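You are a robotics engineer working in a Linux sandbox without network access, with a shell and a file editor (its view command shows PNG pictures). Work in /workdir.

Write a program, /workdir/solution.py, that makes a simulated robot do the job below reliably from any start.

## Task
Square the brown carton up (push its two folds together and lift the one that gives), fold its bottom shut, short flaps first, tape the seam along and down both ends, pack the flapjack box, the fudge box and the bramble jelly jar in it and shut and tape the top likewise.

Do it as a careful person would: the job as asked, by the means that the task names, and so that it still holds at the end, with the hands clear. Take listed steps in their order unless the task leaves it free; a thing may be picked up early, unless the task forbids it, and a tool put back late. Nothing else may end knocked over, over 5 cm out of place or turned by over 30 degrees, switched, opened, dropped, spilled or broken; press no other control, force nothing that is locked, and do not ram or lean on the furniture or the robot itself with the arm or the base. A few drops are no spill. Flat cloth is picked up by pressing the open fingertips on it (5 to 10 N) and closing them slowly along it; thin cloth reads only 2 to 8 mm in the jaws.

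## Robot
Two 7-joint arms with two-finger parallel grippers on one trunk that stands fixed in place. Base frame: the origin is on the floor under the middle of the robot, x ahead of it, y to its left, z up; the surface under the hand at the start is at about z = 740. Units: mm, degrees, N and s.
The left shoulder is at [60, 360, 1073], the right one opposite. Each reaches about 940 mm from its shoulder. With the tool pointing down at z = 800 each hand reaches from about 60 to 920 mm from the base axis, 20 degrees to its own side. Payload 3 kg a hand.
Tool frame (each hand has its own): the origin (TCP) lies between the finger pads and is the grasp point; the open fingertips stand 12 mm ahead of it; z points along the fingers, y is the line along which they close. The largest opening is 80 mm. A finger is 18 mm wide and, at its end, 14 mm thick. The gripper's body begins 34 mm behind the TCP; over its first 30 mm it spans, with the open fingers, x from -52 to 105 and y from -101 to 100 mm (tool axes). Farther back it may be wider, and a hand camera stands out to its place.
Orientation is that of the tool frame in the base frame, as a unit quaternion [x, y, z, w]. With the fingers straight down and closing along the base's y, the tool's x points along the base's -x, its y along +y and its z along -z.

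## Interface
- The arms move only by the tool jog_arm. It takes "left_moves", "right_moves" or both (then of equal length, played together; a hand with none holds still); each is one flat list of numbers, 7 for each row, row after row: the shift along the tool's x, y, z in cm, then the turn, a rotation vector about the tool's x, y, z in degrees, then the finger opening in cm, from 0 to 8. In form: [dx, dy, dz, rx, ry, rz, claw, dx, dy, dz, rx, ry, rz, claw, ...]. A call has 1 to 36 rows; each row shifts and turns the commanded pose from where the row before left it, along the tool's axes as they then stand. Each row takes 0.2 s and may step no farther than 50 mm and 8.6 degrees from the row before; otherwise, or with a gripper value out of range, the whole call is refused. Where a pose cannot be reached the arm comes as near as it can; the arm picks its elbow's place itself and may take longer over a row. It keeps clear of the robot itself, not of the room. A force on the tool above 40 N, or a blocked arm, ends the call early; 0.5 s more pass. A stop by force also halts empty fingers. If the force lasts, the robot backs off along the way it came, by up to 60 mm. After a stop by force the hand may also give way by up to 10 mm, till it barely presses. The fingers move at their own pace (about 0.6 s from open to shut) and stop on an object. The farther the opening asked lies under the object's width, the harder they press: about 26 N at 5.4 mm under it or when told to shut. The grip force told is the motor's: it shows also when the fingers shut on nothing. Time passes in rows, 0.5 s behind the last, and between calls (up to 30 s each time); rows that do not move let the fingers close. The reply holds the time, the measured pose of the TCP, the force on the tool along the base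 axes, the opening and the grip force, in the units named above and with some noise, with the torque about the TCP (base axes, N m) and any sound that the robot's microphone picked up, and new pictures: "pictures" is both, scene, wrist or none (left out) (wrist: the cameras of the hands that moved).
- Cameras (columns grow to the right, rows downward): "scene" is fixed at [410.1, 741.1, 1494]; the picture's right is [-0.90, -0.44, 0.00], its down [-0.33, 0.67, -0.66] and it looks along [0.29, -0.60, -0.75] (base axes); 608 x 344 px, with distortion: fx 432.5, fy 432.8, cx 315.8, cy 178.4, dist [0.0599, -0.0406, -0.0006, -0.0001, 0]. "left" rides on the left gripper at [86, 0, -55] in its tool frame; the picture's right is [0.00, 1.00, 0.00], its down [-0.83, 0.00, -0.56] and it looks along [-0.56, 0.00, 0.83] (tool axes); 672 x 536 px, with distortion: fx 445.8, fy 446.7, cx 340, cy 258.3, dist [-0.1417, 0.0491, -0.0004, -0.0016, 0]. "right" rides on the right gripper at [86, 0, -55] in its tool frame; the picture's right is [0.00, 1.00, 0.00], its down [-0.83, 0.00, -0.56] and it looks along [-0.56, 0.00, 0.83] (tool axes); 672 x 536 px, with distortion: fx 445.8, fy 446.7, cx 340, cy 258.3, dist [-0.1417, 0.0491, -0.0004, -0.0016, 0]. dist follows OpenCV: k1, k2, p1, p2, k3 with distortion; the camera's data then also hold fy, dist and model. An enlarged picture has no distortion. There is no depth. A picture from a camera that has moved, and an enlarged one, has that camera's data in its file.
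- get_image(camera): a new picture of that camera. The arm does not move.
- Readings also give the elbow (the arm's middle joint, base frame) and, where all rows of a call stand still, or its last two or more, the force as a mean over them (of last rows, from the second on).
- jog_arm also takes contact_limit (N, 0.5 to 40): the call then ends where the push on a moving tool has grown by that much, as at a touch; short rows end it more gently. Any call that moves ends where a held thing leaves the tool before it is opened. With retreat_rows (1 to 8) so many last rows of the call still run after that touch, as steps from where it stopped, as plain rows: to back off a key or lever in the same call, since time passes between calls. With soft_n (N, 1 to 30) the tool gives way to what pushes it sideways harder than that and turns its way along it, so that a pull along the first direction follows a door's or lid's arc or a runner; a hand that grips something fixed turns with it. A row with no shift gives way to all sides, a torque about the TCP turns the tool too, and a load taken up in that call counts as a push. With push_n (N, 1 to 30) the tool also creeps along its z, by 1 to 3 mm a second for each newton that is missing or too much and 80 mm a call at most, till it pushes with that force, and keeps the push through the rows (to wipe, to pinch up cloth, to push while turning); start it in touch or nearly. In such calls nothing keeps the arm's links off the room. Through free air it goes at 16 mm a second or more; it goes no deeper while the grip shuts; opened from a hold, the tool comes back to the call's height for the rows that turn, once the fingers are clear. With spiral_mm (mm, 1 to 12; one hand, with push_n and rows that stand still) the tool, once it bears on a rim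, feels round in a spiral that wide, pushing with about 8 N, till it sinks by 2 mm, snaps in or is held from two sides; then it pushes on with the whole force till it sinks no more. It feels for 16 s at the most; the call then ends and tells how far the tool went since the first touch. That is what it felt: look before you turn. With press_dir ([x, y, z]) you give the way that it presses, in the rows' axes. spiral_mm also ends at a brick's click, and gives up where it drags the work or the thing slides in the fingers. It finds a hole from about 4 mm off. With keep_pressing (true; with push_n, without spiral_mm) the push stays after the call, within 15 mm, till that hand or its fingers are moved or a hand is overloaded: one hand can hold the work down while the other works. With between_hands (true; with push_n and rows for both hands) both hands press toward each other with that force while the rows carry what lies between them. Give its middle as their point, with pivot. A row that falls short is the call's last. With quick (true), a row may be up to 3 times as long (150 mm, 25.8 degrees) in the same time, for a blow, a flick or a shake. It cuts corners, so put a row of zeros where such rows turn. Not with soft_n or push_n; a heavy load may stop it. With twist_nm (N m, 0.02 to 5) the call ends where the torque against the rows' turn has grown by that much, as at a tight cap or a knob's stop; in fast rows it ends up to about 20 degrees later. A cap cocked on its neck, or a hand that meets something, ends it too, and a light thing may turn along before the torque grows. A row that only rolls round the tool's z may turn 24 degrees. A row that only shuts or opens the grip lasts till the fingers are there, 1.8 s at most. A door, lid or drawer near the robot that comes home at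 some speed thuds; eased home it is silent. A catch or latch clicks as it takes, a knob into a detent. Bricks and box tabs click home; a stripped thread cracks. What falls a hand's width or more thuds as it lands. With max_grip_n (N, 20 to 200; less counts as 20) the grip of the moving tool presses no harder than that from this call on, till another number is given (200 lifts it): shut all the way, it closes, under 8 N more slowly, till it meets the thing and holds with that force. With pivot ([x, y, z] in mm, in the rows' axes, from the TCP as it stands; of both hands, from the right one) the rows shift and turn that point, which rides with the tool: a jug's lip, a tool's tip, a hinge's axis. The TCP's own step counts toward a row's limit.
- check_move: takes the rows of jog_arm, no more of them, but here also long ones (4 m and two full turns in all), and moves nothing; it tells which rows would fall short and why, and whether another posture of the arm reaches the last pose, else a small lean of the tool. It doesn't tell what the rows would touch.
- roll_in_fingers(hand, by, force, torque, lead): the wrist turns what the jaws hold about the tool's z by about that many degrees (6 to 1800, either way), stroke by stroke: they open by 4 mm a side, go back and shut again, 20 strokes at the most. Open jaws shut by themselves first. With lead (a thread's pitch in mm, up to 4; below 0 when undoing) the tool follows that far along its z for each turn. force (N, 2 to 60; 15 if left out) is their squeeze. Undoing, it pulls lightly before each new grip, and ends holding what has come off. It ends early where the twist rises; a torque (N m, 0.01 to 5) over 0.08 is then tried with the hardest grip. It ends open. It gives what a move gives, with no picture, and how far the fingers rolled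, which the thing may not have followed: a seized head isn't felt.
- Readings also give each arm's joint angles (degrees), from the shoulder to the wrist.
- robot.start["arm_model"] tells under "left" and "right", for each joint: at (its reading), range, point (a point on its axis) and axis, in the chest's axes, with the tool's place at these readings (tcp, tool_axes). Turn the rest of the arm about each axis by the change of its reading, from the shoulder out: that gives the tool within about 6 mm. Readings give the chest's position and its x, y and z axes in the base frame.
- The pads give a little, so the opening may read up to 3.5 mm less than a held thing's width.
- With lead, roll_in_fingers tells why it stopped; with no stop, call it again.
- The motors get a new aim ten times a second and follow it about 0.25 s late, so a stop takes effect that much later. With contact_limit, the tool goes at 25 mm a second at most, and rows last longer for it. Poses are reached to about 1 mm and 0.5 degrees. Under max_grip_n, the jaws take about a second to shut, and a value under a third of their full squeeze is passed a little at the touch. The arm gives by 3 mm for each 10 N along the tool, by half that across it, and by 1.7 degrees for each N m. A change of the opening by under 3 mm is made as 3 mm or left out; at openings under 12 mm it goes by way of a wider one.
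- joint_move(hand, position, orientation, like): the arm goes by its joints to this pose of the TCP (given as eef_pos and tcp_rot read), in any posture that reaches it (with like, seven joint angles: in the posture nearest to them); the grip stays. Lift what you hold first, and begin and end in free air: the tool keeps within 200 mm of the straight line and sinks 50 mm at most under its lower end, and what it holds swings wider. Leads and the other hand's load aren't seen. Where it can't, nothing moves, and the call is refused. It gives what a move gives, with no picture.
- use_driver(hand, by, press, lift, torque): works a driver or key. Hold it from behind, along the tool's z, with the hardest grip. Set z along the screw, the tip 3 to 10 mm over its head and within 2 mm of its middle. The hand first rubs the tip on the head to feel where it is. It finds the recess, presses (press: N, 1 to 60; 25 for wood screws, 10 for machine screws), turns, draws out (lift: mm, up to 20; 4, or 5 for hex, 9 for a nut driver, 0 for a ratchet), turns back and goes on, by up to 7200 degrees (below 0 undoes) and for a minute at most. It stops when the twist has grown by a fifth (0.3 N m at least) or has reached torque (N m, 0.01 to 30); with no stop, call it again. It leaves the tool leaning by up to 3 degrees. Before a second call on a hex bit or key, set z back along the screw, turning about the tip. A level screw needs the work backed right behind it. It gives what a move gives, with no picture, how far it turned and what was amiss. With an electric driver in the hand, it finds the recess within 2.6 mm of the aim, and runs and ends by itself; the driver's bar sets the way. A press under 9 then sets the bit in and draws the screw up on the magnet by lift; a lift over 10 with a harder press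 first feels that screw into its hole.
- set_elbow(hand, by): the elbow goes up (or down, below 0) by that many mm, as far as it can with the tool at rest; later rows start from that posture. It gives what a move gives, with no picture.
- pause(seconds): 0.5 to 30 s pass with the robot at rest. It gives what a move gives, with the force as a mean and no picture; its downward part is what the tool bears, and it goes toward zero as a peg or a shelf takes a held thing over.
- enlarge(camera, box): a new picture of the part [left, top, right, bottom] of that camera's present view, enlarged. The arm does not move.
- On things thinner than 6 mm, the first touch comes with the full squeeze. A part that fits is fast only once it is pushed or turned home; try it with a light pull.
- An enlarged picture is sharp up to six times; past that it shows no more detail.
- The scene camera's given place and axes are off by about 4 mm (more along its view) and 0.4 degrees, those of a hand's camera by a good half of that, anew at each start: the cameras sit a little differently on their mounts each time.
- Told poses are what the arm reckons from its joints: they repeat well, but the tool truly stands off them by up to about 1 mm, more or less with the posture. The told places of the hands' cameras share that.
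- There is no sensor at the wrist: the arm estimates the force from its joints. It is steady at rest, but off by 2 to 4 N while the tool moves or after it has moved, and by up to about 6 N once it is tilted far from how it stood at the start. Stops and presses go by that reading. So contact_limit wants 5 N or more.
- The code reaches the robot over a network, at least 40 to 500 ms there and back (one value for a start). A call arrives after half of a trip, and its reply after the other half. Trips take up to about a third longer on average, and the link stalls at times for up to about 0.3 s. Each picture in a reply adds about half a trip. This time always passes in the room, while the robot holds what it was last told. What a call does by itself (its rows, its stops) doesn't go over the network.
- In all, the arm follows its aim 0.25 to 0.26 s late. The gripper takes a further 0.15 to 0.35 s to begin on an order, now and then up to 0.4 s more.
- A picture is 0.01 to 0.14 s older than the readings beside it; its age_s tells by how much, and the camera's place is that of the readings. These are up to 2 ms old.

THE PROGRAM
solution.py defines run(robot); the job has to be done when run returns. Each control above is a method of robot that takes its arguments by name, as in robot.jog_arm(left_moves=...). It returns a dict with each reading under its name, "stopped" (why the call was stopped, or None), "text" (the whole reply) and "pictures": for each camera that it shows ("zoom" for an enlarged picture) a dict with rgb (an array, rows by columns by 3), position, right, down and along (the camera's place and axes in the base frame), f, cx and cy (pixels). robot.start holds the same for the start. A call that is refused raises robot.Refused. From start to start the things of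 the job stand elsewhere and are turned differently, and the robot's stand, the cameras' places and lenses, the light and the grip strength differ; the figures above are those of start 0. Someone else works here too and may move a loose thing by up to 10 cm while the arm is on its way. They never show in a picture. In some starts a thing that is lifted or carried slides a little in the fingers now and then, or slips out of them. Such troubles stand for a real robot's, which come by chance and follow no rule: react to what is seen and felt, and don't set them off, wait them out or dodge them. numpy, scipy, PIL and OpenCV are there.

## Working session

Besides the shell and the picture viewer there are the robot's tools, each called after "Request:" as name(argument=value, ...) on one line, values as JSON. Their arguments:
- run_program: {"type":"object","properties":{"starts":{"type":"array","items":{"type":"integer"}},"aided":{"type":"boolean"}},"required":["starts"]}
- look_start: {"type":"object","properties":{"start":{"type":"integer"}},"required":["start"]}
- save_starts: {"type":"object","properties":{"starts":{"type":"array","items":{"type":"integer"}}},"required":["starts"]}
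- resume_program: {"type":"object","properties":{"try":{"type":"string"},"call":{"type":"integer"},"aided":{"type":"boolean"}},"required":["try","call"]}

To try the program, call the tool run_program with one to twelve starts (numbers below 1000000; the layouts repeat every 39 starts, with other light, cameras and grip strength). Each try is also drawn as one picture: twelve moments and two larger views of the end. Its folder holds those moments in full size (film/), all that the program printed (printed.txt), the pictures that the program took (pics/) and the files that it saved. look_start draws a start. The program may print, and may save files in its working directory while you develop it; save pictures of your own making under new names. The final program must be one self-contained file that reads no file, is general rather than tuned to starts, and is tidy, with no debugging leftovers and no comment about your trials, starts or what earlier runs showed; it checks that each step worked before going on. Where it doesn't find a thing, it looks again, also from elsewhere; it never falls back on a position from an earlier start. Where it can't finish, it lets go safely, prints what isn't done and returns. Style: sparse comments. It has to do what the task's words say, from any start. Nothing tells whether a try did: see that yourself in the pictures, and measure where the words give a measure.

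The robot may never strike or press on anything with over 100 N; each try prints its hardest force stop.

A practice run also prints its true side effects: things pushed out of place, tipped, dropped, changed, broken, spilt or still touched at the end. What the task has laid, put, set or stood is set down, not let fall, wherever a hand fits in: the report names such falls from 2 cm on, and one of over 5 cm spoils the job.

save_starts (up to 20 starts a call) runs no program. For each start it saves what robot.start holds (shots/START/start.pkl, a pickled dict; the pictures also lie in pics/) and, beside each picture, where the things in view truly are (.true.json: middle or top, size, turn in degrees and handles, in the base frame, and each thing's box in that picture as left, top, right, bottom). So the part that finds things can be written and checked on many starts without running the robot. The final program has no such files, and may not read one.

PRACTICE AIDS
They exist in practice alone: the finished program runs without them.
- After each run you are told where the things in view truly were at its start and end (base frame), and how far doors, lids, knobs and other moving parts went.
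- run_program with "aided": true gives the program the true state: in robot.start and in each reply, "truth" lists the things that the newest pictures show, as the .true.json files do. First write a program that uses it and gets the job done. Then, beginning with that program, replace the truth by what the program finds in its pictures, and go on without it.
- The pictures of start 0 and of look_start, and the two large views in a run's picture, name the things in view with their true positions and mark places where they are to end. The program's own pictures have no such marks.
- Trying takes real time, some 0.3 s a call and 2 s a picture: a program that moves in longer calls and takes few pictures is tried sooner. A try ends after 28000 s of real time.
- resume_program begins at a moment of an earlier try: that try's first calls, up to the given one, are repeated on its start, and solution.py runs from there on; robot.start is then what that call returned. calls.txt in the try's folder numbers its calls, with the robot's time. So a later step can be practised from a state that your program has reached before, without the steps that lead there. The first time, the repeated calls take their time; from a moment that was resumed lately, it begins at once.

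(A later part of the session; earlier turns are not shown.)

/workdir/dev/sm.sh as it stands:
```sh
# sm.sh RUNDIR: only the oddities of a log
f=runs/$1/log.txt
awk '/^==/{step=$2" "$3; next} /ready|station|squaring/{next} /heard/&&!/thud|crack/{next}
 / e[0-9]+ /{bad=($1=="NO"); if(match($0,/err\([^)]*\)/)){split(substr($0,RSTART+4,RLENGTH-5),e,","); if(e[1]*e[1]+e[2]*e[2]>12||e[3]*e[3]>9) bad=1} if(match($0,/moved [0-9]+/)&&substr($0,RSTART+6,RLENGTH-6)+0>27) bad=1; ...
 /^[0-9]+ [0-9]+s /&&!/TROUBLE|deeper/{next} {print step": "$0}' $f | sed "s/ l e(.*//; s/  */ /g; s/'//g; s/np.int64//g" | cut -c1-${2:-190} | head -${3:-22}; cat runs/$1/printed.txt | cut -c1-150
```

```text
truly, at the end (base frame, mm): brown carton middle [594.0, 113.0, 883.0], turned 168.0 degrees; flapjack box middle [705.0, 435.0, 770.0], turned 158.0 degrees; brown carton inside top [578.0, 33.0, 928.0], turned 168.0 degrees; fudge box middle [578.0, 434.0, 769.0], turned -69.0 degrees; bramble jelly jar middle [727.0, 306.0, 783.0], turned 35.0 degrees; brown carton back wall middle [561.0, -47.0, 883.0], turned to 90.2 degrees (shut 90.0, open 0.0); brown carton back bottom flap middle [569.0, -7.0, 934.0], turned to 90.1 degrees (shut 90.0, open 0.0); brown carton right bottom flap middle [503.0, 49.0, 930.0], turned to 89.9 degrees (shut 90.0, open 0.0); brown carton right wall middle [463.0, 57.0, 883.0], turned to 89.8 degrees (shut 90.0, open 0.0); brown carton left bottom flap middle [652.0, 18.0, 930.0], turned to 89.9 degrees (shut 90.0, open 0.0); brown carton back top flap middle [561.0, -46.0, 792.0], turned to 0.7 degrees (shut 90.0, open 0.0); brown carton front bottom flap middle [586.0, 74.0, 934.0], turned to 90.2 degrees (shut 90.0, open 0.0); brown carton left wall middle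 [692.0, 10.0, 883.0], turned to 89.8 degrees (shut 90.0, open 0.0); blue tape gun middle [692.0, -275.0, 781.0], turned 5.0 degrees; brown carton right top flap middle [463.0, 57.0, 796.0], turned to 0.2 degrees (shut 90.0, open 0.0)
truly, parts that move: brown carton back bottom flap turns from 90 (shut) to 0 (open) degrees: 0 at the start, -105.1 to 90.6 on the way, 90.1 at the end; brown carton back wall turns from 90 (shut) to 0 (open) degrees: 178 at the start, 47.2 to 178 on the way, 90.2 at the end; brown carton front bottom flap turns from 90 (shut) to 0 (open) degrees: 0 at the start, -106 to 90.3 on the way, 90.2 at the end; brown carton left bottom flap turns from 90 (shut) to 0 (open) degrees: 0 at the start, 0 to 109.9 on the way, 89.9 at the end; brown carton back top flap turns from 90 (shut) to 0 (open) degrees: 0 at the start, -0.3 to 1.8 on the way, 0.7 at the end; brown carton left wall turns from 90 (shut) to 0 (open) degrees: 2 at the start, 2 to 132.9 on the way, 89.8 at the end; brown carton front top flap turns from 90 (shut) to 0 (open) degrees: 0 at the start, -0.4 to 1.2 on the way, 0.7 at the end; brown carton left top flap turns from 90 (shut) to 0 (open) degrees: 0 at the start, 0 to 0 on the way, 0 at the end
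Stopped: the tape does not lie along the seam and down both ends. Not done: tape the bottom, turn the carton over, pack the flapjack box, pack the fudge box, pack the bramble jelly jar, fold the top shut, tape the top.

start 94: the program ran to its end; ended at 897 s after 350 calls; force stops 1, the hardest at 40 N; side effects: none; picture: runs/057_start94/film.png
truly, at the start (base frame, mm): brown carton middle [730.0, 102.0, 754.0], turned -90.0 degrees; flapjack box middle [738.0, 379.0, 772.0], turned -61.0 degrees; brown carton inside top [685.0, 102.0, 835.0], turned -90.0 degrees; fudge box middle [615.0, 343.0, 770.0], turned -107.0 degrees; bramble jelly jar middle [797.0, 262.0, 783.0], turned -31.0 degrees; brown carton back bottom flap middle [640.0, -58.0, 763.0], turned to 0.0 degrees (shut 90.0, open 0.0); brown carton back wall middle [731.0, -58.0, 763.0], turned to 178.0 degrees (shut 90.0, open 0.0); packing board middle [731.0, 2.0, 746.0], turned -90.0 degrees; brown carton front bottom flap middle [639.0, 101.0, 754.0], turned to 0.0 degrees (shut 90.0, open 0.0); brown carton left bottom flap middle [642.0, 137.0, 760.0], turned to 0.0 degrees (shut 90.0, open 0.0); brown carton back top flap middle [822.0, -57.0, 763.0], turned to 0.0 degrees (shut 90.0, open 0.0); brown carton left wall middle [730.0, 137.0, 760.0], turned to 2.0 degrees (shut 90.0, open 0.0); brown carton front top flap middle [821.0, 103.0, 754.0], turned to 0.0 degrees (shut 90.0, open 0.0); brown carton left top flap middle [817.0, 138.0, 760.0], turned to 0.0 degrees (shut 90.0, open 0.0); blue tape gun middle [736.0, -301.0, 781.0], turned 5.0 degrees
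truly, at the end (base frame, mm): brown carton middle [645.0, 94.0, 804.0], turned -18.0 degrees; brown carton back top flap middle [612.0, -25.0, 855.0], turned to 90.2 degrees (shut 90.0, open 0.0); brown carton back wall middle [600.0, -64.0, 804.0], turned to 92.2 degrees (shut 90.0, open 0.0); brown carton left top flap middle [550.0, 40.0, 851.0], turned to 89.9 degrees (shut 90.0, open 0.0); brown carton right top flap middle [694.0, -10.0, 851.0], turned to 89.9 degrees (shut 90.0, open 0.0); brown carton left wall middle [511.0, 51.0, 804.0], turned to 87.8 degrees (shut 90.0, open 0.0); brown carton front top flap middle [632.0, 55.0, 855.0], turned to 90.2 degrees (shut 90.0, open 0.0); blue tape gun middle [738.0, -292.0, 781.0], turned 6.0 degrees
truly, parts that move: brown carton back bottom flap turns from 90 (shut) to 0 (open) degrees: 0 at the start, -106.5 to 90.3 on the way, 90 at the end; brown carton back wall turns from 90 (shut) to 0 (open) degrees: 178 at the start, 46.4 to 178 on the way, 92.2 at the end; brown carton front bottom flap turns from 90 (shut) to 0 (open) degrees: 0 at the start, -106.8 to 90.3 on the way, 90 at the end; brown carton left bottom flap turns from 90 (shut) to 0 (open) degrees: 0 at the start, 0 to 110.1 on the way, 89.7 at the end; brown carton back top flap turns from 90 (shut) to 0 (open) degrees: 0 at the start, -104.4 to 90.3 on the way, 90.2 at the end; brown carton left wall turns from 90 (shut) to 0 (open) degrees: 2 at the start, 2 to 133.6 on the way, 87.8 at the end; brown carton front top flap turns from 90 (shut) to 0 (open) degrees: 0 at the start, -101.5 to 90.3 on the way, 90.2 at the end; brown carton left top flap turns from 90 (shut) to 0 (open) degrees: 0 at the start, 0 to 109.5 on the way, 89.9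 at the end

start 102: the program ran to its end; ended at 641 s after 287 calls; force stops 0; side effects: none; picture: runs/057_start102/film.png
truly, at the start (base frame, mm): brown carton middle [665.0, 96.0, 754.0], turned -100.0 degrees; flapjack box middle [747.0, 287.0, 772.0], turned -7.0 degrees; brown carton inside top [621.0, 104.0, 835.0], turned -100.0 degrees; fudge box middle [534.0, 344.0, 770.0], turned -84.0 degrees; bramble jelly jar middle [743.0, 384.0, 783.0], turned -20.0 degrees; brown carton back wall middle [639.0, -62.0, 763.0], turned to 178.0 degrees (shut 90.0, open 0.0); brown carton back bottom flap middle [549.0, -46.0, 763.0], turned to 0.0 degrees (shut 90.0, open 0.0); brown carton back top flap middle [729.0, -77.0, 763.0], turned to 0.0 degrees (shut 90.0, open 0.0); brown carton right bottom flap middle [547.0, -82.0, 757.0], turned to -0.0 degrees (shut 90.0, open 0.0); packing board middle [638.0, 2.0, 746.0], turned -90.0 degrees; blue tape gun middle [640.0, -301.0, 781.0], turned 5.0 degrees; brown carton front bottom flap middle [575.0, 111.0, 754.0], turned to 0.0 degrees (shut 90.0, open 0.0); brown carton front top flap middle [755.0, 81.0, 754.0], turned to 0.0 degrees (shut 90.0, open 0.0); brown carton left wall middle [671.0, 131.0, 760.0], turned to 2.0 degrees (shut 90.0, open 0.0); brown carton left bottom flap middle [585.0, 145.0, 760.0], turned to 0.0 degrees (shut 90.0, open 0.0); brown carton left top flap middle [757.0, 116.0, 760.0], turned to 0.0 degrees (shut 90.0, open 0.0)
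truly, at the end (base frame, mm): brown carton middle [601.0, 88.0, 804.0], turned -19.0 degrees; brown carton back top flap middle [563.0, -29.0, 855.0], turned to 90.0 degrees (shut 90.0, open 0.0); brown carton back wall middle [549.0, -67.0, 804.0], turned to 91.1 degrees (shut 90.0, open 0.0); brown carton left top flap middle [504.0, 36.0, 851.0], turned to 89.8 degrees (shut 90.0, open 0.0); blue tape gun middle [641.0, -297.0, 781.0], turned 5.0 degrees; brown carton right top flap middle [647.0, -16.0, 851.0], turned to 89.8 degrees (shut 90.0, open 0.0); brown carton front top flap middle [588.0, 49.0, 855.0], turned to 90.1 degrees (shut 90.0, open 0.0); brown carton left wall middle [465.0, 49.0, 804.0], turned to 88.9 degrees (shut 90.0, open 0.0); brown carton back bottom flap middle [563.0, -29.0, 754.0], turned to 90.0 degrees (shut 90.0, open 0.0); brown carton right wall middle [685.0, -29.0, 804.0], turned to 88.9 degrees (shut 90.0, open 0.0); brown carton left bottom flap middle [504.0, 36.0, 757.0], turned to 89.7 degrees (shut 90.0, open 0.0); fruit bowl middle [350.0, 789.0, 817.0], turned 180.0 degrees
truly, parts that move: brown carton back wall turns from 90 (shut) to 0 (open) degrees: 178 at the start, 47 to 178 on the way, 91.1 at the end; brown carton back bottom flap turns from 90 (shut) to 0 (open) degrees: 0 at the start, -106 to 91 on the way, 90 at the end; brown carton back top flap turns from 90 (shut) to 0 (open) degrees: 0 at the start, -104.3 to 90.1 on the way, 90 at the end; brown carton right bottom flap turns from 90 (shut) to 0 (open) degrees: -0 at the start, -0 to 111.8 on the way, 89.7 at the end; brown carton front bottom flap turns from 90 (shut) to 0 (open) degrees: 0 at the start, -105.8 to 90.3 on the way, 90 at the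 end; brown carton front top flap turns from 90 (shut) to 0 (open) degrees: 0 at the start, -102.4 to 90.1 on the way, 90.1 at the end; brown carton left wall turns from 90 (shut) to 0 (open) degrees: 2 at the start, 2 to 133 on the way, 88.9 at the end; brown carton left bottom flap turns from 90 (shut) to 0 (open) degrees: 0 at the start, 0 to 111.4 on the way, 89.7 at the end

start 107: the program ran to its end; ended at 812 s after 320 calls; force stops 0; side effects: none; picture: runs/057_start107/film.png
truly, at the start (base frame, mm): brown carton middle [635.0, 125.0, 754.0], turned -91.0 degrees; flapjack box middle [700.0, 439.0, 769.0], turned -21.0 degrees; brown carton inside top [591.0, 126.0, 835.0], turned -91.0 degrees; fudge box middle [533.0, 438.0, 767.0], turned -20.0 degrees; bramble jelly jar middle [643.0, 285.0, 783.0], turned -57.0 degrees; brown carton back bottom flap middle [542.0, -34.0, 763.0], turned to 0.0 degrees (shut 90.0, open 0.0); brown carton left bottom flap middle [548.0, 161.0, 760.0], turned to 0.0 degrees (shut 90.0, open 0.0); brown carton back wall middle [634.0, -35.0, 763.0], turned to 178.0 degrees (shut 90.0, open 0.0); brown carton front bottom flap middle [544.0, 126.0, 754.0], turned to 0.0 degrees (shut 90.0, open 0.0); packing board middle [634.0, 25.0, 746.0], turned -91.0 degrees; brown carton left wall middle [636.0, 160.0, 760.0], turned to 2.0 degrees (shut 90.0, open 0.0)
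truly, at the end (base frame, mm): brown carton middle [599.0, 113.0, 804.0], turned -20.0 degrees; brown carton back top flap middle [561.0, -4.0, 855.0], turned to 90.1 degrees (shut 90.0, open 0.0); brown carton back wall middle [547.0, -42.0, 804.0], turned to 91.1 degrees (shut 90.0, open 0.0); brown carton left top flap middle [502.0, 61.0, 851.0], turned to 89.9 degrees (shut 90.0, open 0.0); blue tape gun middle [636.0, -275.0, 781.0], turned 4.0 degrees; brown carton right top flap middle [645.0, 9.0, 851.0], turned to 89.9 degrees (shut 90.0, open 0.0); brown carton front top flap middle [586.0, 75.0, 855.0], turned to 90.2 degrees (shut 90.0, open 0.0); brown carton left wall middle [463.0, 74.0, 804.0], turned to 88.9 degrees (shut 90.0, open 0.0); brown carton back bottom flap middle [561.0, -4.0, 754.0], turned to 90.0 degrees (shut 90.0, open 0.0); brown carton right wall middle [683.0, -4.0, 804.0], turned to 88.9 degrees (shut 90.0, open 0.0)
truly, parts that move: brown carton back bottom flap turns from 90 (shut) to 0 (open) degrees: 0 at the start, -105.8 to 90.3 on the way, 90 at the end; brown carton left bottom flap turns from 90 (shut) to 0 (open) degrees: 0 at the start, 0 to 108.7 on the way, 89.7 at the end; brown carton back wall turns from 90 (shut) to 0 (open) degrees: 178 at the start, 47.3 to 178 on the way, 91.1 at the end; brown carton front bottom flap turns from 90 (shut) to 0 (open) degrees: 0 at the start, -106.1 to 90.3 on the way, 90 at the end; brown carton left wall turns from 90 (shut) to 0 (open) degrees: 2 at the start, 2 to 132.7 on the way, 88.9 at the end; brown carton left top flap turns from 90 (shut) to 0 (open) degrees: 0 at the start, 0 to 109.3 on the way, 89.9 at the end; brown carton front top flap turns from 90 (shut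) to 0 (open) degrees: 0 at the start, -102.5 to 90.2 on the way, 90.2 at the end; brown carton back top flap turns from 90 (shut) to 0 (open) degrees: 0 at the start, -104.1 to 90.2 on the way, 90.1 at the end

start 111: the program ran to its end; ended at 846 s after 360 calls; force stops 2, the hardest at 43 N; side effects: none; picture: runs/057_start111/film.png
truly, at the start (base frame, mm): brown carton middle [633.0, 121.0, 754.0], turned -91.0 degrees; flapjack box middle [694.0, 437.0, 769.0], turned -163.0 degrees; brown carton inside top [589.0, 121.0, 835.0], turned -91.0 degrees; fudge box middle [481.0, 343.0, 770.0], turned -5.0 degrees; bramble jelly jar middle [673.0, 280.0, 783.0], turned 139.0 degrees; brown carton back bottom flap middle [540.0, -38.0, 763.0], turned to 0.0 degrees (shut 90.0, open 0.0); brown carton back wall middle [631.0, -39.0, 763.0], turned to 178.0 degrees (shut 90.0, open 0.0); packing board middle [632.0, 21.0, 746.0], turned -91.0 degrees; brown carton front bottom flap middle [542.0, 122.0, 754.0], turned to 0.0 degrees (shut 90.0, open 0.0); brown carton left bottom flap middle [546.0, 157.0, 760.0], turned to 0.0 degrees (shut 90.0, open 0.0); brown carton back top flap middle [723.0, -40.0, 763.0], turned to 0.0 degrees (shut 90.0, open 0.0); brown carton left wall middle [634.0, 156.0, 760.0], turned to 2.0 degrees (shut 90.0, open 0.0); blue tape gun middle [632.0, -282.0, 781.0], turned 4.0 degrees; brown carton front top flap middle [725.0, 120.0, 754.0], turned to 0.0 degrees (shut 90.0, open 0.0); brown carton left top flap middle [721.0, 155.0, 760.0], turned to 0.0 degrees (shut 90.0, open 0.0); fruit bowl middle [350.0, 789.0, 817.0], turned 180.0 degrees
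truly, at the end (base frame, mm): brown carton middle [621.0, 110.0, 804.0], turned -19.0 degrees; brown carton back top flap middle [586.0, -8.0, 855.0], turned to 90.0 degrees (shut 90.0, open 0.0); brown carton back wall middle [572.0, -46.0, 804.0], turned to 92.4 degrees (shut 90.0, open 0.0); blue tape gun middle [633.0, -279.0, 781.0], turned 4.0 degrees; brown carton left top flap middle [525.0, 59.0, 851.0], turned to 89.7 degrees (shut 90.0, open 0.0); brown carton right top flap middle [668.0, 5.0, 851.0], turned to 89.7 degrees (shut 90.0, open 0.0); brown carton left wall middle [486.0, 71.0, 804.0], turned to 87.6 degrees (shut 90.0, open 0.0); brown carton front top flap middle [607.0, 72.0, 855.0], turned to 90.0 degrees (shut 90.0, open 0.0); brown carton back bottom flap middle [586.0, -8.0, 754.0], turned to 90.0 degrees (shut 90.0, open 0.0)
truly, parts that move: brown carton back bottom flap turns from 90 (shut) to 0 (open) degrees: 0 at the start, -106.4 to 90.7 on the way, 90 at the end; brown carton back wall turns from 90 (shut) to 0 (open) degrees: 178 at the start, 46.6 to 178 on the way, 92.4 at the end; brown carton front bottom flap turns from 90 (shut) to 0 (open) degrees: 0 at the start, -108.3 to 90.3 on the way, 90 at the end; brown carton left bottom flap turns from 90 (shut) to 0 (open) degrees: 0 at the start, 0 to 111.1 on the way, 89.7 at the end; brown carton back top flap turns from 90 (shut) to 0 (open) degrees: 0 at the start, -103.1 to 90.1 on the way, 90 at the end; brown carton left wall turns from 90 (shut) to 0 (open) degrees: 2 at the start, 2 to 133.4 on the way, 87.6 at the end; brown carton front top flap turns from 90 (shut) to 0 (open) degrees: 0 at the start, -103.1 to 90 on the way, 90 at the end; brown carton left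 top flap turns from 90 (shut) to 0 (open) degrees: 0 at the start, 0 to 110 on the way, 89.7 at the end
```

```bash
cd /workdir; for n in 103 80 87 99; do echo "=== $n"; sh dev/sm.sh 057_start$n 190 45; done
```

```text
=== 103
2 make_room: room flapjack box 259
2 make_room: room fudge box 193
2 make_room: room bramble jelly jar 166
3 square_up: astray 21
4 tip_over: astray 13
5 spread_long_flaps: astray 21
8 tape: roller 3 3
8 tape: ! 118 swerve right (-97,23,139,157,131,63,-12) (-95,18,148,165,141,67,-48) (-83,21,136,164,140,64,-51) other (-61,68,84,135,-46,39,-51)
8 tape: 125 306s TROUBLE the arms have no way to their next move
8 tape: ! 129 swerve right (-89,41,135,158,133,45,-8) (-100,-64,154,142,168,131,-2) (-85,18,123,163,133,72,-12) other (-132,44,131,141,-33,74,28)
8 tape: ! 129 jog_arm stopped in row 11 (right hand): the arm was blocked; the commanded pose is now the measured one {the right forearm leant on something, up to 36 N: }
8 tape: ! 130 jog_arm {heard: thud, thud}
8 tape: end call 131 real 753 s cpu 156
Stopped: the arms have no way to their next move. Not done: tape the bottom, turn the carton over, pack the flapjack box, pack the fudge box, pack the
=== 80
2 make_room: room flapjack box 257
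2 make_room: room fudge box 220
2 make_room: room bramble jelly jar 191
8 tape: refused it found no way there; nothing moved
8 tape: roller -10 -12
8 tape: refused it found no way there; nothing moved
8 tape: ! 99 SLID tape gun [(1,0,5), (0,0,-7)]
8 tape: ! 100 SLID tape gun [(-4,0,-12), (-2,0,22)]
8 tape: ! 101 SLID tape gun [(0,0,-5), (-2,1,8)]
8 tape: refused it found no way there; nothing moved
8 tape: roller 13 -7
8 tape: refused it found no way there; nothing moved
8 tape: ! 123 SLID tape gun [(-4,0,-11), (0,0,21)]
8 tape: ! 124 SLID tape gun [(0,0,-5), (-3,0,7)]
8 tape: refused it found no way there; nothing moved
8 tape: 145 318s deeper
8 tape: 146 318s deeper
8 tape: 147 319s deeper
8 tape: 151 329s deeper
8 tape: 152 330s deeper
8 tape: 153 330s deeper
8 tape: 154 331s deeper
8 tape: ! 156 SLID tape gun [(-4,0,-11), (-1,0,16)]
8 tape: ! 158 SLID tape gun [(-11,0,-6), (-12,0,7)]
8 tape: ! 158 jog_arm {heard: thud, thud, thud}
8 tape: 160 349s deeper
8 tape: 161 350s deeper
8 tape: 162 350s deeper
8 tape: 165 354s deeper
8 tape: 166 355s deeper
8 tape: 167 356s deeper
8 tape: refused it found no way there; nothing moved
8 tape: ! 174 SLID tape gun [(6,0,26), (1,0,-23)]
8 tape: ! 175 SLID tape gun [(-7,0,-21), (-1,0,23)]
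8 tape: ! 176 SLID tape gun [(0,0,-6), (-3,0,5)]
8 tape: NO 183 e29 find carton [None] err(-231.8,64.7,73.7) (-2,90,90,90,90)
8 tape: NO 187 e30 find carton [None] err(-231.8,64.7,73.7) (-2,90,90,90,90)
8 tape: NO 191 e31 find carton [None] err(-231.8,64.7,73.7) (-2,90,90,90,90)
8 tape: 191 394s TROUBLE the tape does not hold the flaps
8 tape: refused it found no way there; nothing moved
8 tape: NO 207 e34 confirm carton 0.7 2.9 0.04 12 555.9 160 err(-231.8,64.7,73.7) 
8 tape: NO 209 e35 find carton [None] err(-231.8,64.7,73.7) (-2,45,71,47,77)
8 tape: NO 211 e36 find carton [None] err(-231.8,64.7,73.7) (-2,45,71,47,77)
8 tape: NO 213 e37 find carton [None] err(-231.8,64.7,73.7) (-2,45,71,47,77)
8 tape: 213 432s TROUBLE the carton is not to be seen
Stopped: the arms have no way to their next move. Not done: tape the bottom, turn the carton over, pack the flapjack box, pack the fudge box, pack the
=== 87
0 survey: 12 e1 find flat carton [0.2 0.51 1003] err(-0.5,-5.3,-0.1) 
2 make_room: room flapjack box 291
2 make_room: room fudge box 251
2 make_room: room bramble jelly jar 186
8 tape: roller 1 0
8 tape: 100 274s deeper
8 tape: 108 301s deeper
8 tape: 109 302s deeper
8 tape: ! 110 SLID tape gun [(-3,-3,0), (-1,4,-1)]
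8 tape: 110 303s deeper
8 tape: 113 308s deeper
8 tape: refused it found no way there; nothing moved
8 tape: ! 121 SLID tape gun [(0,3,4), (0,-3,-5)]
8 tape: ! 122 SLID tape gun [(0,1,-3), (-1,0,5)]
8 tape: 129 335s TROUBLE the tape does not lie along the seam and down both ends
8 tape: refused it found no way there; nothing moved
8 tape: roller 1 1
8 tape: 158 399s deeper
8 tape: 159 400s deeper
8 tape: 160 401s deeper
8 tape: ! 161 SLID tape gun [(-3,-2,-1), (-1,4,1)]
8 tape: ! 167 SLID tape gun [(0,3,3), (0,-4,-4)]
8 tape: 176 430s TROUBLE the tape does not lie along the seam and down both ends
8 tape: roller 0 0
8 tape: 197 471s deeper
8 tape: 205 499s deeper
8 tape: 206 500s deeper
8 tape: 207 501s deeper
8 tape: ! 208 SLID tape gun [(-4,-2,0), (-1,5,0)]
8 tape: ! 214 SLID tape gun [(0,2,2), (0,-5,-4)]
8 tape: 223 529s TROUBLE the tape does not lie along the seam and down both ends
8 tape: astray 16
8 tape: end call 227 real 1254 s cpu 187
Stopped: the tape does not lie along the seam and down both ends. Not done: tape the bottom, turn the carton over, pack the flapjack box, pack the fud
=== 99
2 make_room: room flapjack box 135
2 make_room: ! 27 SLID flapjack box [(0,-1,5)]
2 make_room: room fudge box 25
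2 make_room: astray 12
2 make_room: room bramble jelly jar 79
3 square_up: astray 17
4 tip_over: ! 81 swerve right (144,77,-142,161,44,81,-34) (145,32,-153,166,83,49,-117) (124,42,-133,166,90,63,-118) other (-17,75,76,82,-22,46,-114)
4 tip_over: astray 86
8 tape: roller 1 -1
8 tape: refused it found no way there; nothing moved
11 make_room: room flapjack box 90
11 make_room: room fudge box 100
11 make_room: room bramble jelly jar 79
15 pack: ! 289 SLID bramble jelly jar [(0,0,11)]
16 fold_short_flaps: 304 e59 find carton [0.3 0.55 408] err(0.8,1.1,-0.4) moved 30 (2,-58,64,-57,67)
17 fold_long_flaps: astray 12
18 tape: astray 23
18 tape: 332 e65 find carton [0.5 0.71 522] err(-0.0,0.3,0.4) moved 41 (2,41,81,48,83)
18 tape: astray 32
18 tape: astray 12
18 tape: 344 788s TROUBLE the arms have no way to their next move
18 tape: astray 12
18 tape: 363 e69 find carton [0.4 0.71 503] err(0.3,0.3,0.1) moved 49 (2,41,82,48,84)
18 tape: astray 33
18 tape: astray 12
18 tape: 375 848s TROUBLE the arms have no way to their next move
18 tape: astray 12
18 tape: 394 e73 find carton [0.4 0.74 538] err(0.2,0.4,0.2) moved 49 (2,43,82,48,84)
18 tape: astray 32
18 tape: astray 12
18 tape: 406 909s TROUBLE the arms have no way to their next move
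18 tape: end call 416 real 1755 s cpu 189
Stopped: the arms have no way to their next move. Not done: tape the top.
```

```bash
cd /workdir; for n in 92 100 101 90 94 102 107 111; do echo "=== $n"; grep -E "TROUBLE|SLID|deeper|refused|roller|STOP|stopped|strip" runs/057_start$n/log.txt | cut -c1-170; done; cat dev/sm.sh dev/lg.sh
```

```text
=== 92
    roller 2 2
  ! 158 SLID tape gun ['(-3,-6,1)', '(-1,8,0)']
  ! 159 SLID tape gun ['(1,3,-1)', '(0,-5,1)']
159 393s deeper l e(0,0,6) F(1,-1,-2) r e(-1,0,1) F(1,0,-1) | br(-150,179,131) ba(-43,56,131) 176.0 90 bbf=90 fbf=90 lbf=90 lw=89 rbf=90 rw=89
160 394s deeper l e(0,0,6) F(1,0,-1) r e(-2,0,1) F(-2,1,-1) | br(-150,179,131) ba(-43,56,131) 176.0 90 bbf=90 fbf=90 lbf=90 lw=89 rbf=90 rw=89
  ! 167 SLID tape gun ['(0,3,-1)', '(-1,-4,0)']
    176 e34 strip ['0.55', '0.50']   
  ! 271 SLID bramble jelly jar ['(1,0,12)']
    roller 1 1
    348 e68 strip ['0.54', '0.59']   
=== 100
    roller 0 0
    187 e35 strip ['0.53', '0.50']   
  ! 281 SLID bramble jelly jar ['(1,0,10)']
    roller 1 0
    358 e69 strip ['0.55', '0.60']   
=== 101
    roller -10 -2
    roller 0 0
    184 e36 strip ['0.63', '0.49']   
  ! 306 SLID bramble jelly jar ['(0,0,8)']
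  ! 347 jog_arm stopped in row 11 (right hand): the held thing left the tool; the commanded pose is now the measured one {'heard': 'thud'}
347 802s TROUBLE a move was stopped in row 11 (right hand): the held thing left the tool l e(0,0,1) F(1,1,-1) r e(0,0,0) F(-1,4,-2) | br(-160,176,52) ba(-52,54,52) -4.0 9
  ! 360 SLID tape gun ['(0,0,2)', '(1,0,-5)']
  ! 361 SLID tape gun ['(1,0,-3)', '(-1,0,6)']
    roller 1 0
    404 e79 strip ['0.59', '0.59']   
=== 90
    roller 0 3
    refused it found no way there; nothing moved
    135 e27 strip ['0.69', '0.58']   
  ! 225 SLID bramble jelly jar ['(-1,0,11)']
    roller 0 2
    refused it found no way there; nothing moved
    299 e60 strip ['0.73', '0.55']   
=== 94
  ! 29 jog_arm stopped in row 14 (right hand): the force on the tool passed its limit at 40 N (the readings are from after th {'heard': 'thud'}
29 87s TROUBLE (trying) a move was stopped in row 14 (right hand): the force on the tool passed its limit at 40 N (the readings are from after the stop) l e(0,0,0) F(-1,-
47 123s TROUBLE the carton did not square up l e(1,0,-1) F(0,-2,-1) r e(0,-1,-1) F(-1,0,2) | br(-45,133,2) ba(-44,-26,18) -89.0 0 lw=4 rw=4
    refused it found no way there; nothing moved
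    roller 1 5
  ! 157 SLID tape gun ['(1,-4,1)', '(1,-3,1)']
    refused it found no way there; nothing moved
  ! 165 SLID tape gun ['(-2,4,-1)', '(-2,3,-1)']
    173 e34 strip ['0.51', '0.59']   
    refused it found no way there; nothing moved
  ! 264 SLID bramble jelly jar ['(0,-1,11)']
    refused it found no way there; nothing moved
    roller 3 5
  ! 324 SLID tape gun ['(-3,-4,0)', '(-2,-3,1)']
329 851s deeper l e(0,-1,3) F(-2,0,-4) r e(0,0,0) F(-4,2,0) | br(-84,91,52) ba(-131,-66,52) -18.0 90 bbf=90 btf=90 fbf=90 ftf=90 lbf=90 ltf=90 lw=88 rbf=90 rtf=90 rw=88
  ! 331 SLID tape gun ['(4,1,0)', '(3,1,-1)']
331 854s deeper l e(0,-1,3) F(-1,-1,-4) r e(-1,0,1) F(-4,1,1) | br(-84,91,52) ba(-130,-66,52) -18.0 90 bbf=90 btf=90 fbf=90 ftf=90 lbf=90 ltf=90 lw=88 rbf=90 rtf=90 rw=88
    refused it found no way there; nothing moved
  ! 342 SLID tape gun ['(-2,4,-1)', '(-2,4,-1)']
    348 e69 strip ['0.50', '0.58']   
=== 102
    roller 2 2
    refused it found no way there; nothing moved
    123 e25 strip ['0.56', '0.55']   
  ! 212 SLID bramble jelly jar ['(2,-1,10)']
    roller 0 0
    285 e58 strip ['0.60', '0.59']   
=== 107
    roller 1 1
    refused it found no way there; nothing moved
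    133 e27 strip ['0.61', '0.61']   
    refused it found no way there; nothing moved
    refused it found no way there; nothing moved
    refused it found no way there; nothing moved
  ! 244 SLID bramble jelly jar ['(0,0,11)']
    roller 1 1
    refused it found no way there; nothing moved
    318 e63 strip ['0.63', '0.59']   
=== 111
  ! 29 jog_arm stopped in row 12 (right hand): the force on the tool passed its limit at 40 N (the readings are from after th {}
29 84s TROUBLE (trying) a move was stopped in row 12 (right hand): the force on the tool passed its limit at 40 N (the readings are from after the stop) l e(0,0,0) F(0,1,
47 119s TROUBLE the carton did not square up l e(0,0,-1) F(1,0,1) r e(1,0,0) F(1,0,0) | br(-14,130,34) ba(-14,-31,37) -91.0 15 lw=15 rw=15
  ! 53 jog_arm stopped in row 3 (left hand): the force on the tool passed its limit at 43 N (the readings are from after the  {}
53 133s TROUBLE a move was stopped in row 3 (left hand): the force on the tool passed its limit at 43 N (the readings are from after the stop) l e(0,0,0) F(2,0,5) r e(1,0
    roller 3 2
    refused it found no way there; nothing moved
    184 e37 strip ['0.68', '0.60']   
  ! 273 SLID bramble jelly jar ['(0,0,12)']
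    roller 3 2
    refused it found no way there; nothing moved
    358 e72 strip ['0.70', '0.56']   
# sm.sh RUNDIR: only the oddities of a log
f=runs/$1/log.txt
awk '/^==/{step=$2" "$3; next} /ready|station|squaring/{next} /heard/&&!/thud|crack/{next}
 / e[0-9]+ /{bad=($1=="NO"); if(match($0,/err\([^)]*\)/)){split(substr($0,RSTART+4,RLENGTH-5),e,","); if(e[1]*e[1]+e[2]*e[2]>12||e[3]*e[3]>9) bad=1} if(match($0,/moved [0-9]+/)&&substr($0,RSTART+6,RLENGTH-6)+0>27) bad=1; if(bad) print step": "$0; next}
 /^[0-9]+ [0-9]+s /&&!/TROUBLE|deeper/{next} {print step": "$0}' $f | sed "s/ l e(.*//; s/  */ /g; s/'//g; s/np.int64//g" | cut -c1-${2:-190} | head -${3:-22}; cat runs/$1/printed.txt | cut -c1-150
# lg.sh RUN_DIR FROM_CALL TO_CALL: the log without the planner's lines
awk -v a=$2 -v b=${3:-9999} '/^[0-9]+ /{n=$1} /^  ! /{n=$2} n>=a&&n<=b' runs/$1/log.txt | grep -v "ready\|station" | sed 's/ ba([^)]*)//; s/ e(/(/g; s/ F(/F(/g' | cut -c1-${4:-170}
```

```bash
cd /workdir; sh dev/lg.sh 057_start80 84 160 150 | cut -c1-150 | sed 's/| br.*//' | head -70; grep -h "tape gun 2" runs/057_start*/log.txt | cut -c1-36 | tr '\n' ';'
```

```text
90 236s tape gun 22.0 20.5 l(1,1,0)F(-2,-1,-1) r(-1,0,-1)F(0,-1,-4) 
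    refused it found no way there; nothing moved
    95 e22 confirm carton 3.5 2.5 0.51 171 6.8 129 err(0.9,1.2,0.7)  
    roller -10 -12
    refused it found no way there; nothing moved
  ! 99 SLID tape gun ['(1,0,5)', '(0,0,-7)']
  ! 100 SLID tape gun ['(-4,0,-12)', '(-2,0,22)']
  ! 101 SLID tape gun ['(0,0,-5)', '(-2,1,8)']
101 251s down l(1,0,0)F(-3,0,-1) r(0,-1,1)F(-1,-1,1) 
104 256s put back l(1,0,0)F(-2,0,1) r(0,0,0)F(-1,1,0) 
    106 e23 find tape gun ['0.6 0.90 115'] err(0.2,-0.0,0.2)  
    109 e24 confirm tape gun 2.0 1.2 0.90 60 1.9 60 err(0.2,0.4,0.0)  
113 270s tape gun 22.0 20.4 l(1,0,0)F(-2,-2,0) r(-1,0,0)F(0,0,-4) 
    refused it found no way there; nothing moved
    118 e25 confirm carton 3.4 2.6 0.52 179 24.4 141 err(0.9,1.2,0.7)  
    roller 13 -7
    refused it found no way there; nothing moved
  ! 123 SLID tape gun ['(-4,0,-11)', '(0,0,21)']
  ! 124 SLID tape gun ['(0,0,-5)', '(-3,0,7)']
124 285s down l(1,0,0)F(-2,2,1) r(0,0,2)F(0,-1,2) 
127 290s put back l(0,0,0)F(-2,0,1) r(0,-1,1)F(0,0,0) 
    129 e26 find tape gun ['0.6 0.92 119'] err(-0.0,0.1,0.3)  
    132 e27 confirm tape gun 2.3 1.2 0.89 62 2.3 60 err(-0.0,0.5,0.2)  
136 304s tape gun 22.0 20.5 l(1,0,0)F(-2,0,1) r(0,0,0)F(1,-1,-4) 
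    refused it found no way there; nothing moved
    141 e28 confirm carton 3.2 2.6 0.52 177 16.0 158 err(0.9,1.2,0.7)  
143 314s hold l(1,0,5)F(-2,2,14) r(0,0,0)F(1,0,-4) 
144 316s come l(1,0,5)F(0,0,0) r(0,0,0)F(0,0,0) 
145 318s deeper l(1,0,5)F(0,-1,0) r(0,0,0)F(0,1,1) 
146 318s deeper l(1,0,5)F(0,-1,0) r(1,-1,0)F(1,0,-1) 
147 319s deeper l(1,0,5)F(-1,-1,0) r(1,-1,0)F(3,1,0) 
148 320s far l(1,1,5)F(-2,-1,1) r(1,-2,1)F(4,-1,-1) 
149 321s up l(1,1,5)F(-1,-1,0) r(0,1,0)F(1,2,0) 
150 326s over l(1,1,5)F(0,-1,0) r(0,0,0)F(-1,1,-1) 
151 329s deeper l(1,1,5)F(0,-1,0) r(0,0,0)F(0,2,0) 
152 330s deeper l(1,1,5)F(0,-1,0) r(0,0,0)F(-1,2,-1) 
153 330s deeper l(1,1,5)F(0,-1,0) r(0,0,0)F(0,0,-1) 
154 331s deeper l(1,1,5)F(0,-1,0) r(1,0,0)F(0,0,0) 
155 332s begin l(1,1,5)F(1,-1,0) r(0,0,0)F(0,1,1) 
  ! 156 SLID tape gun ['(-4,0,-11)', '(-1,0,16)']
  ! 158 SLID tape gun ['(-11,0,-6)', '(-12,0,7)']
  ! 158 jog_arm  {'heard': 'thud, thud, thud'}
158 344s along l(0,0,0)F(-1,1,-14) r(0,0,1)F(1,-1,0) 
160 349s deeper l(0,0,0)F(1,1,-15) r(0,0,1)F(1,0,-1) 
156 399s tape gun 22.0 38.8 l e(0,0,;323 757s tape gun 22.0 38.7 l e(0,0,;134 355s tape gun 21.8 28.8 l e(0,0,;153 390s tape gun 21.8 29.2 l e(0,0,;    354 e73 confirm tape gun 2.5 1.1;358 820s tape gun 21.8 29.4 l e(0,0,;373 845s tape gun 21.8 29.0 l e(0,0,;    86 e21 confirm tape gun 2.8 1.3 ;90 242s tape gun 21.8 39.4 l e(1,-1,;253 565s tape gun 21.8 39.0 l e(1,-1;    99 e23 confirm tape gun 2.2 1.3 ;103 253s tape gun 21.8 33.2 l e(1,0,;100 298s tape gun 21.8 43.3 l e(1,0,;285 726s tape gun 21.8 43.2 l e(0,0,;151 373s tape gun 21.9 30.5 l e(1,0,;325 761s tape gun 21.9 31.3 l e(1,0,;90 236s tape gun 22.0 20.5 l e(1,1,0;    109 e24 confirm tape gun 2.0 1.2;113 270s tape gun 22.0 20.4 l e(1,0,;    132 e27 confirm tape gun 2.3 1.2;136 304s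 tape gun 22.0 20.5 l e(1,0,;    198 e33 confirm tape gun 2.1 1.3;202 414s tape gun 22.0 19.8 l e(0,0,;    228 e39 confirm tape gun 2.3 1.2;232 462s tape gun 22.0 20.0 l e(1,0,;91 256s tape gun 22.0 20.0 l e(0,0,1;140 355s tape gun 22.0 20.2 l e(0,0,;188 451s tape gun 22.0 20.2 l e(0,0,;102 274s tape gun 21.8 27.9 l e(0,0,;266 617s tape gun 21.8 28.0 l e(0,0,;143 350s tape gun 21.9 39.2 l e(0,0,;313 707s tape gun 21.9 39.3 l e(0,0,;    134 e30 confirm tape gun 2.2 1.3;138 376s tape gun 21.8 32.3 l e(1,1,;306 792s tape gun 21.8 31.5 l e(1,0,;160 394s tape gun 21.8 33.3 l e(0,-1;342 782s tape gun 21.8 32.7 l e(0,0,;373 843s tape gun 21.8 33.2 l e(0,1,;404 904s tape gun 21.8 32.8 l e(1,1,;
```

```bash
cd /workdir; cat dev/hook.py | cut -c1-220
```

```text
# ---------------------------------------------------------------- dev hooks
import os, pickle, time, re
np.set_printoptions(precision=1, suppress=True, linewidth=200)
LOG=open('log.txt','w'); os.makedirs('ev',exist_ok=True); os.makedirs('st',exist_ok=True)
def log(*a): print(*a,file=LOG,flush=True)
def ii(v): return '('+','.join('%d'%round(float(a)) for a in v)+')'
DRY='tmp/dry' in os.getcwd()
TR={}; DEV={'n':0,'job':None,'t0':time.time(),'last':time.time(),'limit':4800,'bias':{h:np.zeros(3) for h in HANDS},'cpu':0,'ev':0,'fresh':set()}
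def take(r):
    t=r.get('truth')
    if t:
        things=t['things'] if isinstance(t,dict) else t
        for a in things: TR[a['name'].replace('brown carton ','')]=a
        DEV['fresh']={a['name'] for a in things}
def in_hand(b,name):
    j=DEV['job']
    if DRY or not j or not j.held or not TR: DEV['ih']=None; return
    h,th,_=j.held; t=[v for k,v in TR.items() if k.endswith(th.name)]
    if not t or not any(n.endswith(th.name) for n in DEV['fresh']): return
    P=np.array([apply(inv(b.measured(h)),p) for p in [t[0]['centre']]+list(t[0].get('handles',[]))[:1]])
    if DEV.get('ih') is None or DEV['ih'].shape!=P.shape: DEV['ih']=P
    elif np.abs(P-DEV['ih']).max()>4: log('  ! %d SLID'%DEV['n'],th.name,[ii(p) for p in P-DEV['ih']]); DEV['ih']=P
_call=Bot.call
def call(self,name,**kw):
    DEV['n']+=1; DEV['cpu']+=time.time()-DEV['last']; DEV['last']=None
    q0={h:self.joints(h) for h in HANDS}; T0=dict(self.aim)
    try: r=_call(self,name,**kw)
    finally: DEV['last']=time.time()
    take(r); in_hand(self,name)
    if DEV['n']>1300 or time.time()-DEV['t0']>DEV['limit']: log('WATCHDOG calls/time'); os._exit(1)
    if name=='jog_arm' and not DRY:
        for h in HANDS:
            if h+'_moves' in kw:
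                q,T=q0[h],T0[h]
                for m in np.reshape(kw[h+'_moves'],(-1,7)): T=T@pose(m[:3]*10,cv2.Rodrigues(np.radians(m[3:6]))[0]); q=self.arm[h].solve(q,T,2)[0][0]
                if np.abs(self.joints(h)-q).max()>12: log('  ! %d swerve'%DEV['n'],h,ii(q0[h]),ii(q),ii(self.joints(h)),'other',ii(self.joints(OTHER[h])))
    if name=='joint_move' and np.abs(self.joints(kw['hand'])-kw['like']).max()>12: log('  ! %d other posture'%DEV['n'],kw['hand'],ii(kw['like']),ii(self.joints(kw['hand'])))
    std=('time','eef_pos','tcp_rot','contact_force','wrist_torque','gripper_width','grasp_force','joint angles','elbow','chest','text','pictures','truth','stopped','arm_model','joints allow','so far','mean force','taken'
    extra={k:v for k,v in r.items() if not any(t in k for t in std)}
    if r.get('stopped') or extra: log('  !',DEV['n'],name,(r.get('stopped') or '')[:110],str(extra)[:300])
    return r
Bot.call=call
class Loader(pickle.Unpickler):
    def persistent_load(self,name): return globals()[name] if isinstance(name,str) else load_view(*name)
class Dumper(pickle.Pickler):
    def persistent_id(self,o):
        if isinstance(o,View): return (o.file,o.name)
        return o.__name__ if isinstance(o,type) and globals().get(o.__name__) is o and o.__module__==Job.__module__ else None
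def dump(o,name):
    if not DRY:
        with open(name,'wb') as f: Dumper(f).dump(o)
def load_view(file,name):
    p,hidden=Loader(open(file,'rb')).load(); p['rgb']=cv2.imdecode(p.pop('png'),1)
    v=View.__new__(View); _view_init(v,p,DEV['cameras'][name],hidden); v.file,v.name=file,name; return v
_view_init=View.__init__
def view_init(self,picture,camera,hidden):
    _view_init(self,picture,camera,hidden)
    self.name=[k for k,c in DEV['cameras'].items() if c is camera][0]; self.file=os.path.abspath('ev/v%03d_%s.pkl'%(DEV['n'],self.name))
    p=dict(picture); p['png']=cv2.imencode('.png',p.pop('rgb'))[1]; dump((p,hidden),self.file)
View.__init__=view_init
def tplanar(name,z=752,dyaw=0):
    t=[v for k,v in TR.items() if k.endswith(name)][0]; return planar(*t['centre'][:2],t['yaw']+dyaw,z)
def t_pose(j,th):
    if th is j.board: return tplanar('packing board',dyaw=90),()
    if th is j.flat: return tplanar('brown carton',dyaw=90)@shift(0,-115,0),()
    if th is j.gun: return tplanar('tape gun'),()
    if th is j.carton:
        f,bk=vec(*TR['brown carton']['centre']),vec(*TR['back wall']['centre']); exp=th.pose
        if th.lying: d=vec(*TR['front top flap']['centre'])-TR['front bottom flap']['centre'] if abs(TR.get('front bottom flap',{}).get('now',0))<20 else (f-bk)@turn(Z,90)[:3,:3]; a=np.degrees(np.arctan2(d[1],d[0]))
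        else: a=TR['brown carton']['yaw']
        return planar(*(f+bk)[:2]/2,yaw_of(exp)+wrap(a-yaw_of(exp),180),752),th.form
    t=TR[th.name]; B=j.board.pose; T=planar(*t['centre'][:2],t['yaw'],752); dz=t['centre'][2]-752-th.height; tilt=t.get('tilt',0)
    if tilt>45: return planar(*t['centre'][:2],yaw_of(B)+100,752),(0,90,dz)
    if isinstance(th,Jar): return shift(T[:3,3]),(0,0,0)
    a=Rotation.from_matrix((inv(T)@turn(B[:3,0],-tilt)@T)[:3,:3]).as_euler('XYZ',degrees=True)
    return T,(a[0],a[1],dz)
def error(th):
    try: T,form=t_pose(DEV['job'],th); D=inv(T)@th.pose
    except Exception: return None,''
    return (T,form),'err(%.1f,%.1f,%.1f)'%(D[0,3],D[1,3],0 if isinstance(th,Jar) and not th.lying else wrap(yaw_of(D),180))
def spy(name):
    inner=getattr(Eyes,name)
    def outer(self,thing,*a):
        before=copy.copy(thing); DEV['ev']+=1; k=DEV['ev']; DEV['notes']=[]
        r=inner(self,thing,*a); notes=DEV.pop('notes'); truth,e=error(thing) if name in('find','unmoved') and thing.pose is not None else (None,'')
        dump(dict(kind=name,thing=before,args=a,result=r,after=thing,truth=truth,TR=TR,board=self.board,cameras={k:(c.cast,c.slip) for k,c in self.cameras.items()}),'ev/e%03d_%03d.pkl'%(DEV['n'],k))
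        moved='moved %d'%apart(before.pose,thing.pose,1) if before.pose is not None and apart(before.pose,thing.pose,1)>6 else ''
        log('    %s%d e%d'%('' if (not np.any(r) if name=='stayed' else np.all(r)) else 'NO ',DEV['n'],k),*notes,e,moved,ii(thing.form) if name=='find' and len(thing.form) else ii(r) if name=='stayed' else '')
        return r
    setattr(Eyes,name,outer)
def note(self,tag):
    b=self.bot; c=TR.get('brown carton',{}); Bi=inv(self.board.pose) if self.board.pose is not None else ORIGIN; F={h:vec(*b.now[h+'_contact_force']) for h in HANDS}
    if tag in('tare','come'): DEV['bias']=F
    if tag in('tare','above','aside','round','off','let go','leave','steady'): return
    if tag.startswith('survey'): tag+=' board %s flat %s'%(error(self.board)[1],error(self.flat)[1])
    s=' '.join('%s e%s F%s'%(h[0],ii(b.measured(h)[:3,3]-b.aim[h][:3,3]),ii(F[h]-DEV['bias'][h])) for h in HANDS)
    w=' '.join('%s%s'%(n[:2],ii(apply(Bi,TR[n]['centre']))) for n in ('brown carton','back wall') if n in TR)
    log(DEV['n'],'%.0fs'%b.now['time'],tag,s,'|',w,c.get('yaw'),c.get('tilt'),' '.join(''.join(w[0] for w in n.split())+'=%.0f'%t['now'] for n,t in sorted(TR.items()) if 'now' in t and abs(t['now'])>1 and n!='back wall')
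Job.note=note
Bot.note=lambda self,*a: DEV['notes'].extend(a) if 'notes' in DEV else log('   ',*a)
_persist=Job.persist
def persist(self,step):
    b=self.bot; name=getattr(step,'__name__','pack'); DEV['step']=DEV.get('step',-1)+1
    if DEV['step']<DEV.get('skip',0): return
    log('== %d %s call %d real %.0f cpu %.0f'%(DEV['step'],name,DEV['n'],time.time()-DEV['t0'],DEV['cpu']))
    dump((DEV['n'],DEV['step'],b.aim,b.opening,TR,{k:v for k,v in self.__dict__.items() if k not in('bot','eyes')},{k:(c.cast,c.slip) for k,c in self.eyes.cameras.items()}),'st/%d.pkl'%DEV['step'])
    return _persist(self,step)
Job.persist=persist
def start(robot,res=None):
    j=Job(robot); DEV['job']=j; DEV['cameras']=j.eyes.cameras
    for name in('find','unmoved','stayed','taped','shows'): spy(name)
    if res:
        DEV['n'],DEV['skip'],j.bot.aim,j.bot.opening,T,d,cams=Loader(open('/workdir/runs/%s/st/%d.pkl'%res,'rb')).load(); TR.update(T); j.__dict__.update(d); j.eyes.board=j.board
        for k,(cast,slip) in cams.items(): j.eyes.cameras[k].cast,j.eyes.cameras[k].slip=cast,slip
    take(robot.start)
    return j
def watchdog():
    while True:
        time.sleep(5); last=DEV['last']
        if last and time.time()-last>600: log('WATCHDOG compute'); os._exit(1)
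def run(robot):
    import threading; threading.Thread(target=watchdog,daemon=True).start()
    try: experiment(robot)
    except Exception:
        import traceback; log(*[l for l in traceback.format_exc().splitlines() if 'File' in l or l[:1] not in ' '][-6:])
    log('end call',DEV['n'],'real %.0f s cpu %.0f'%(time.time()-DEV['t0'],DEV['cpu']))
```

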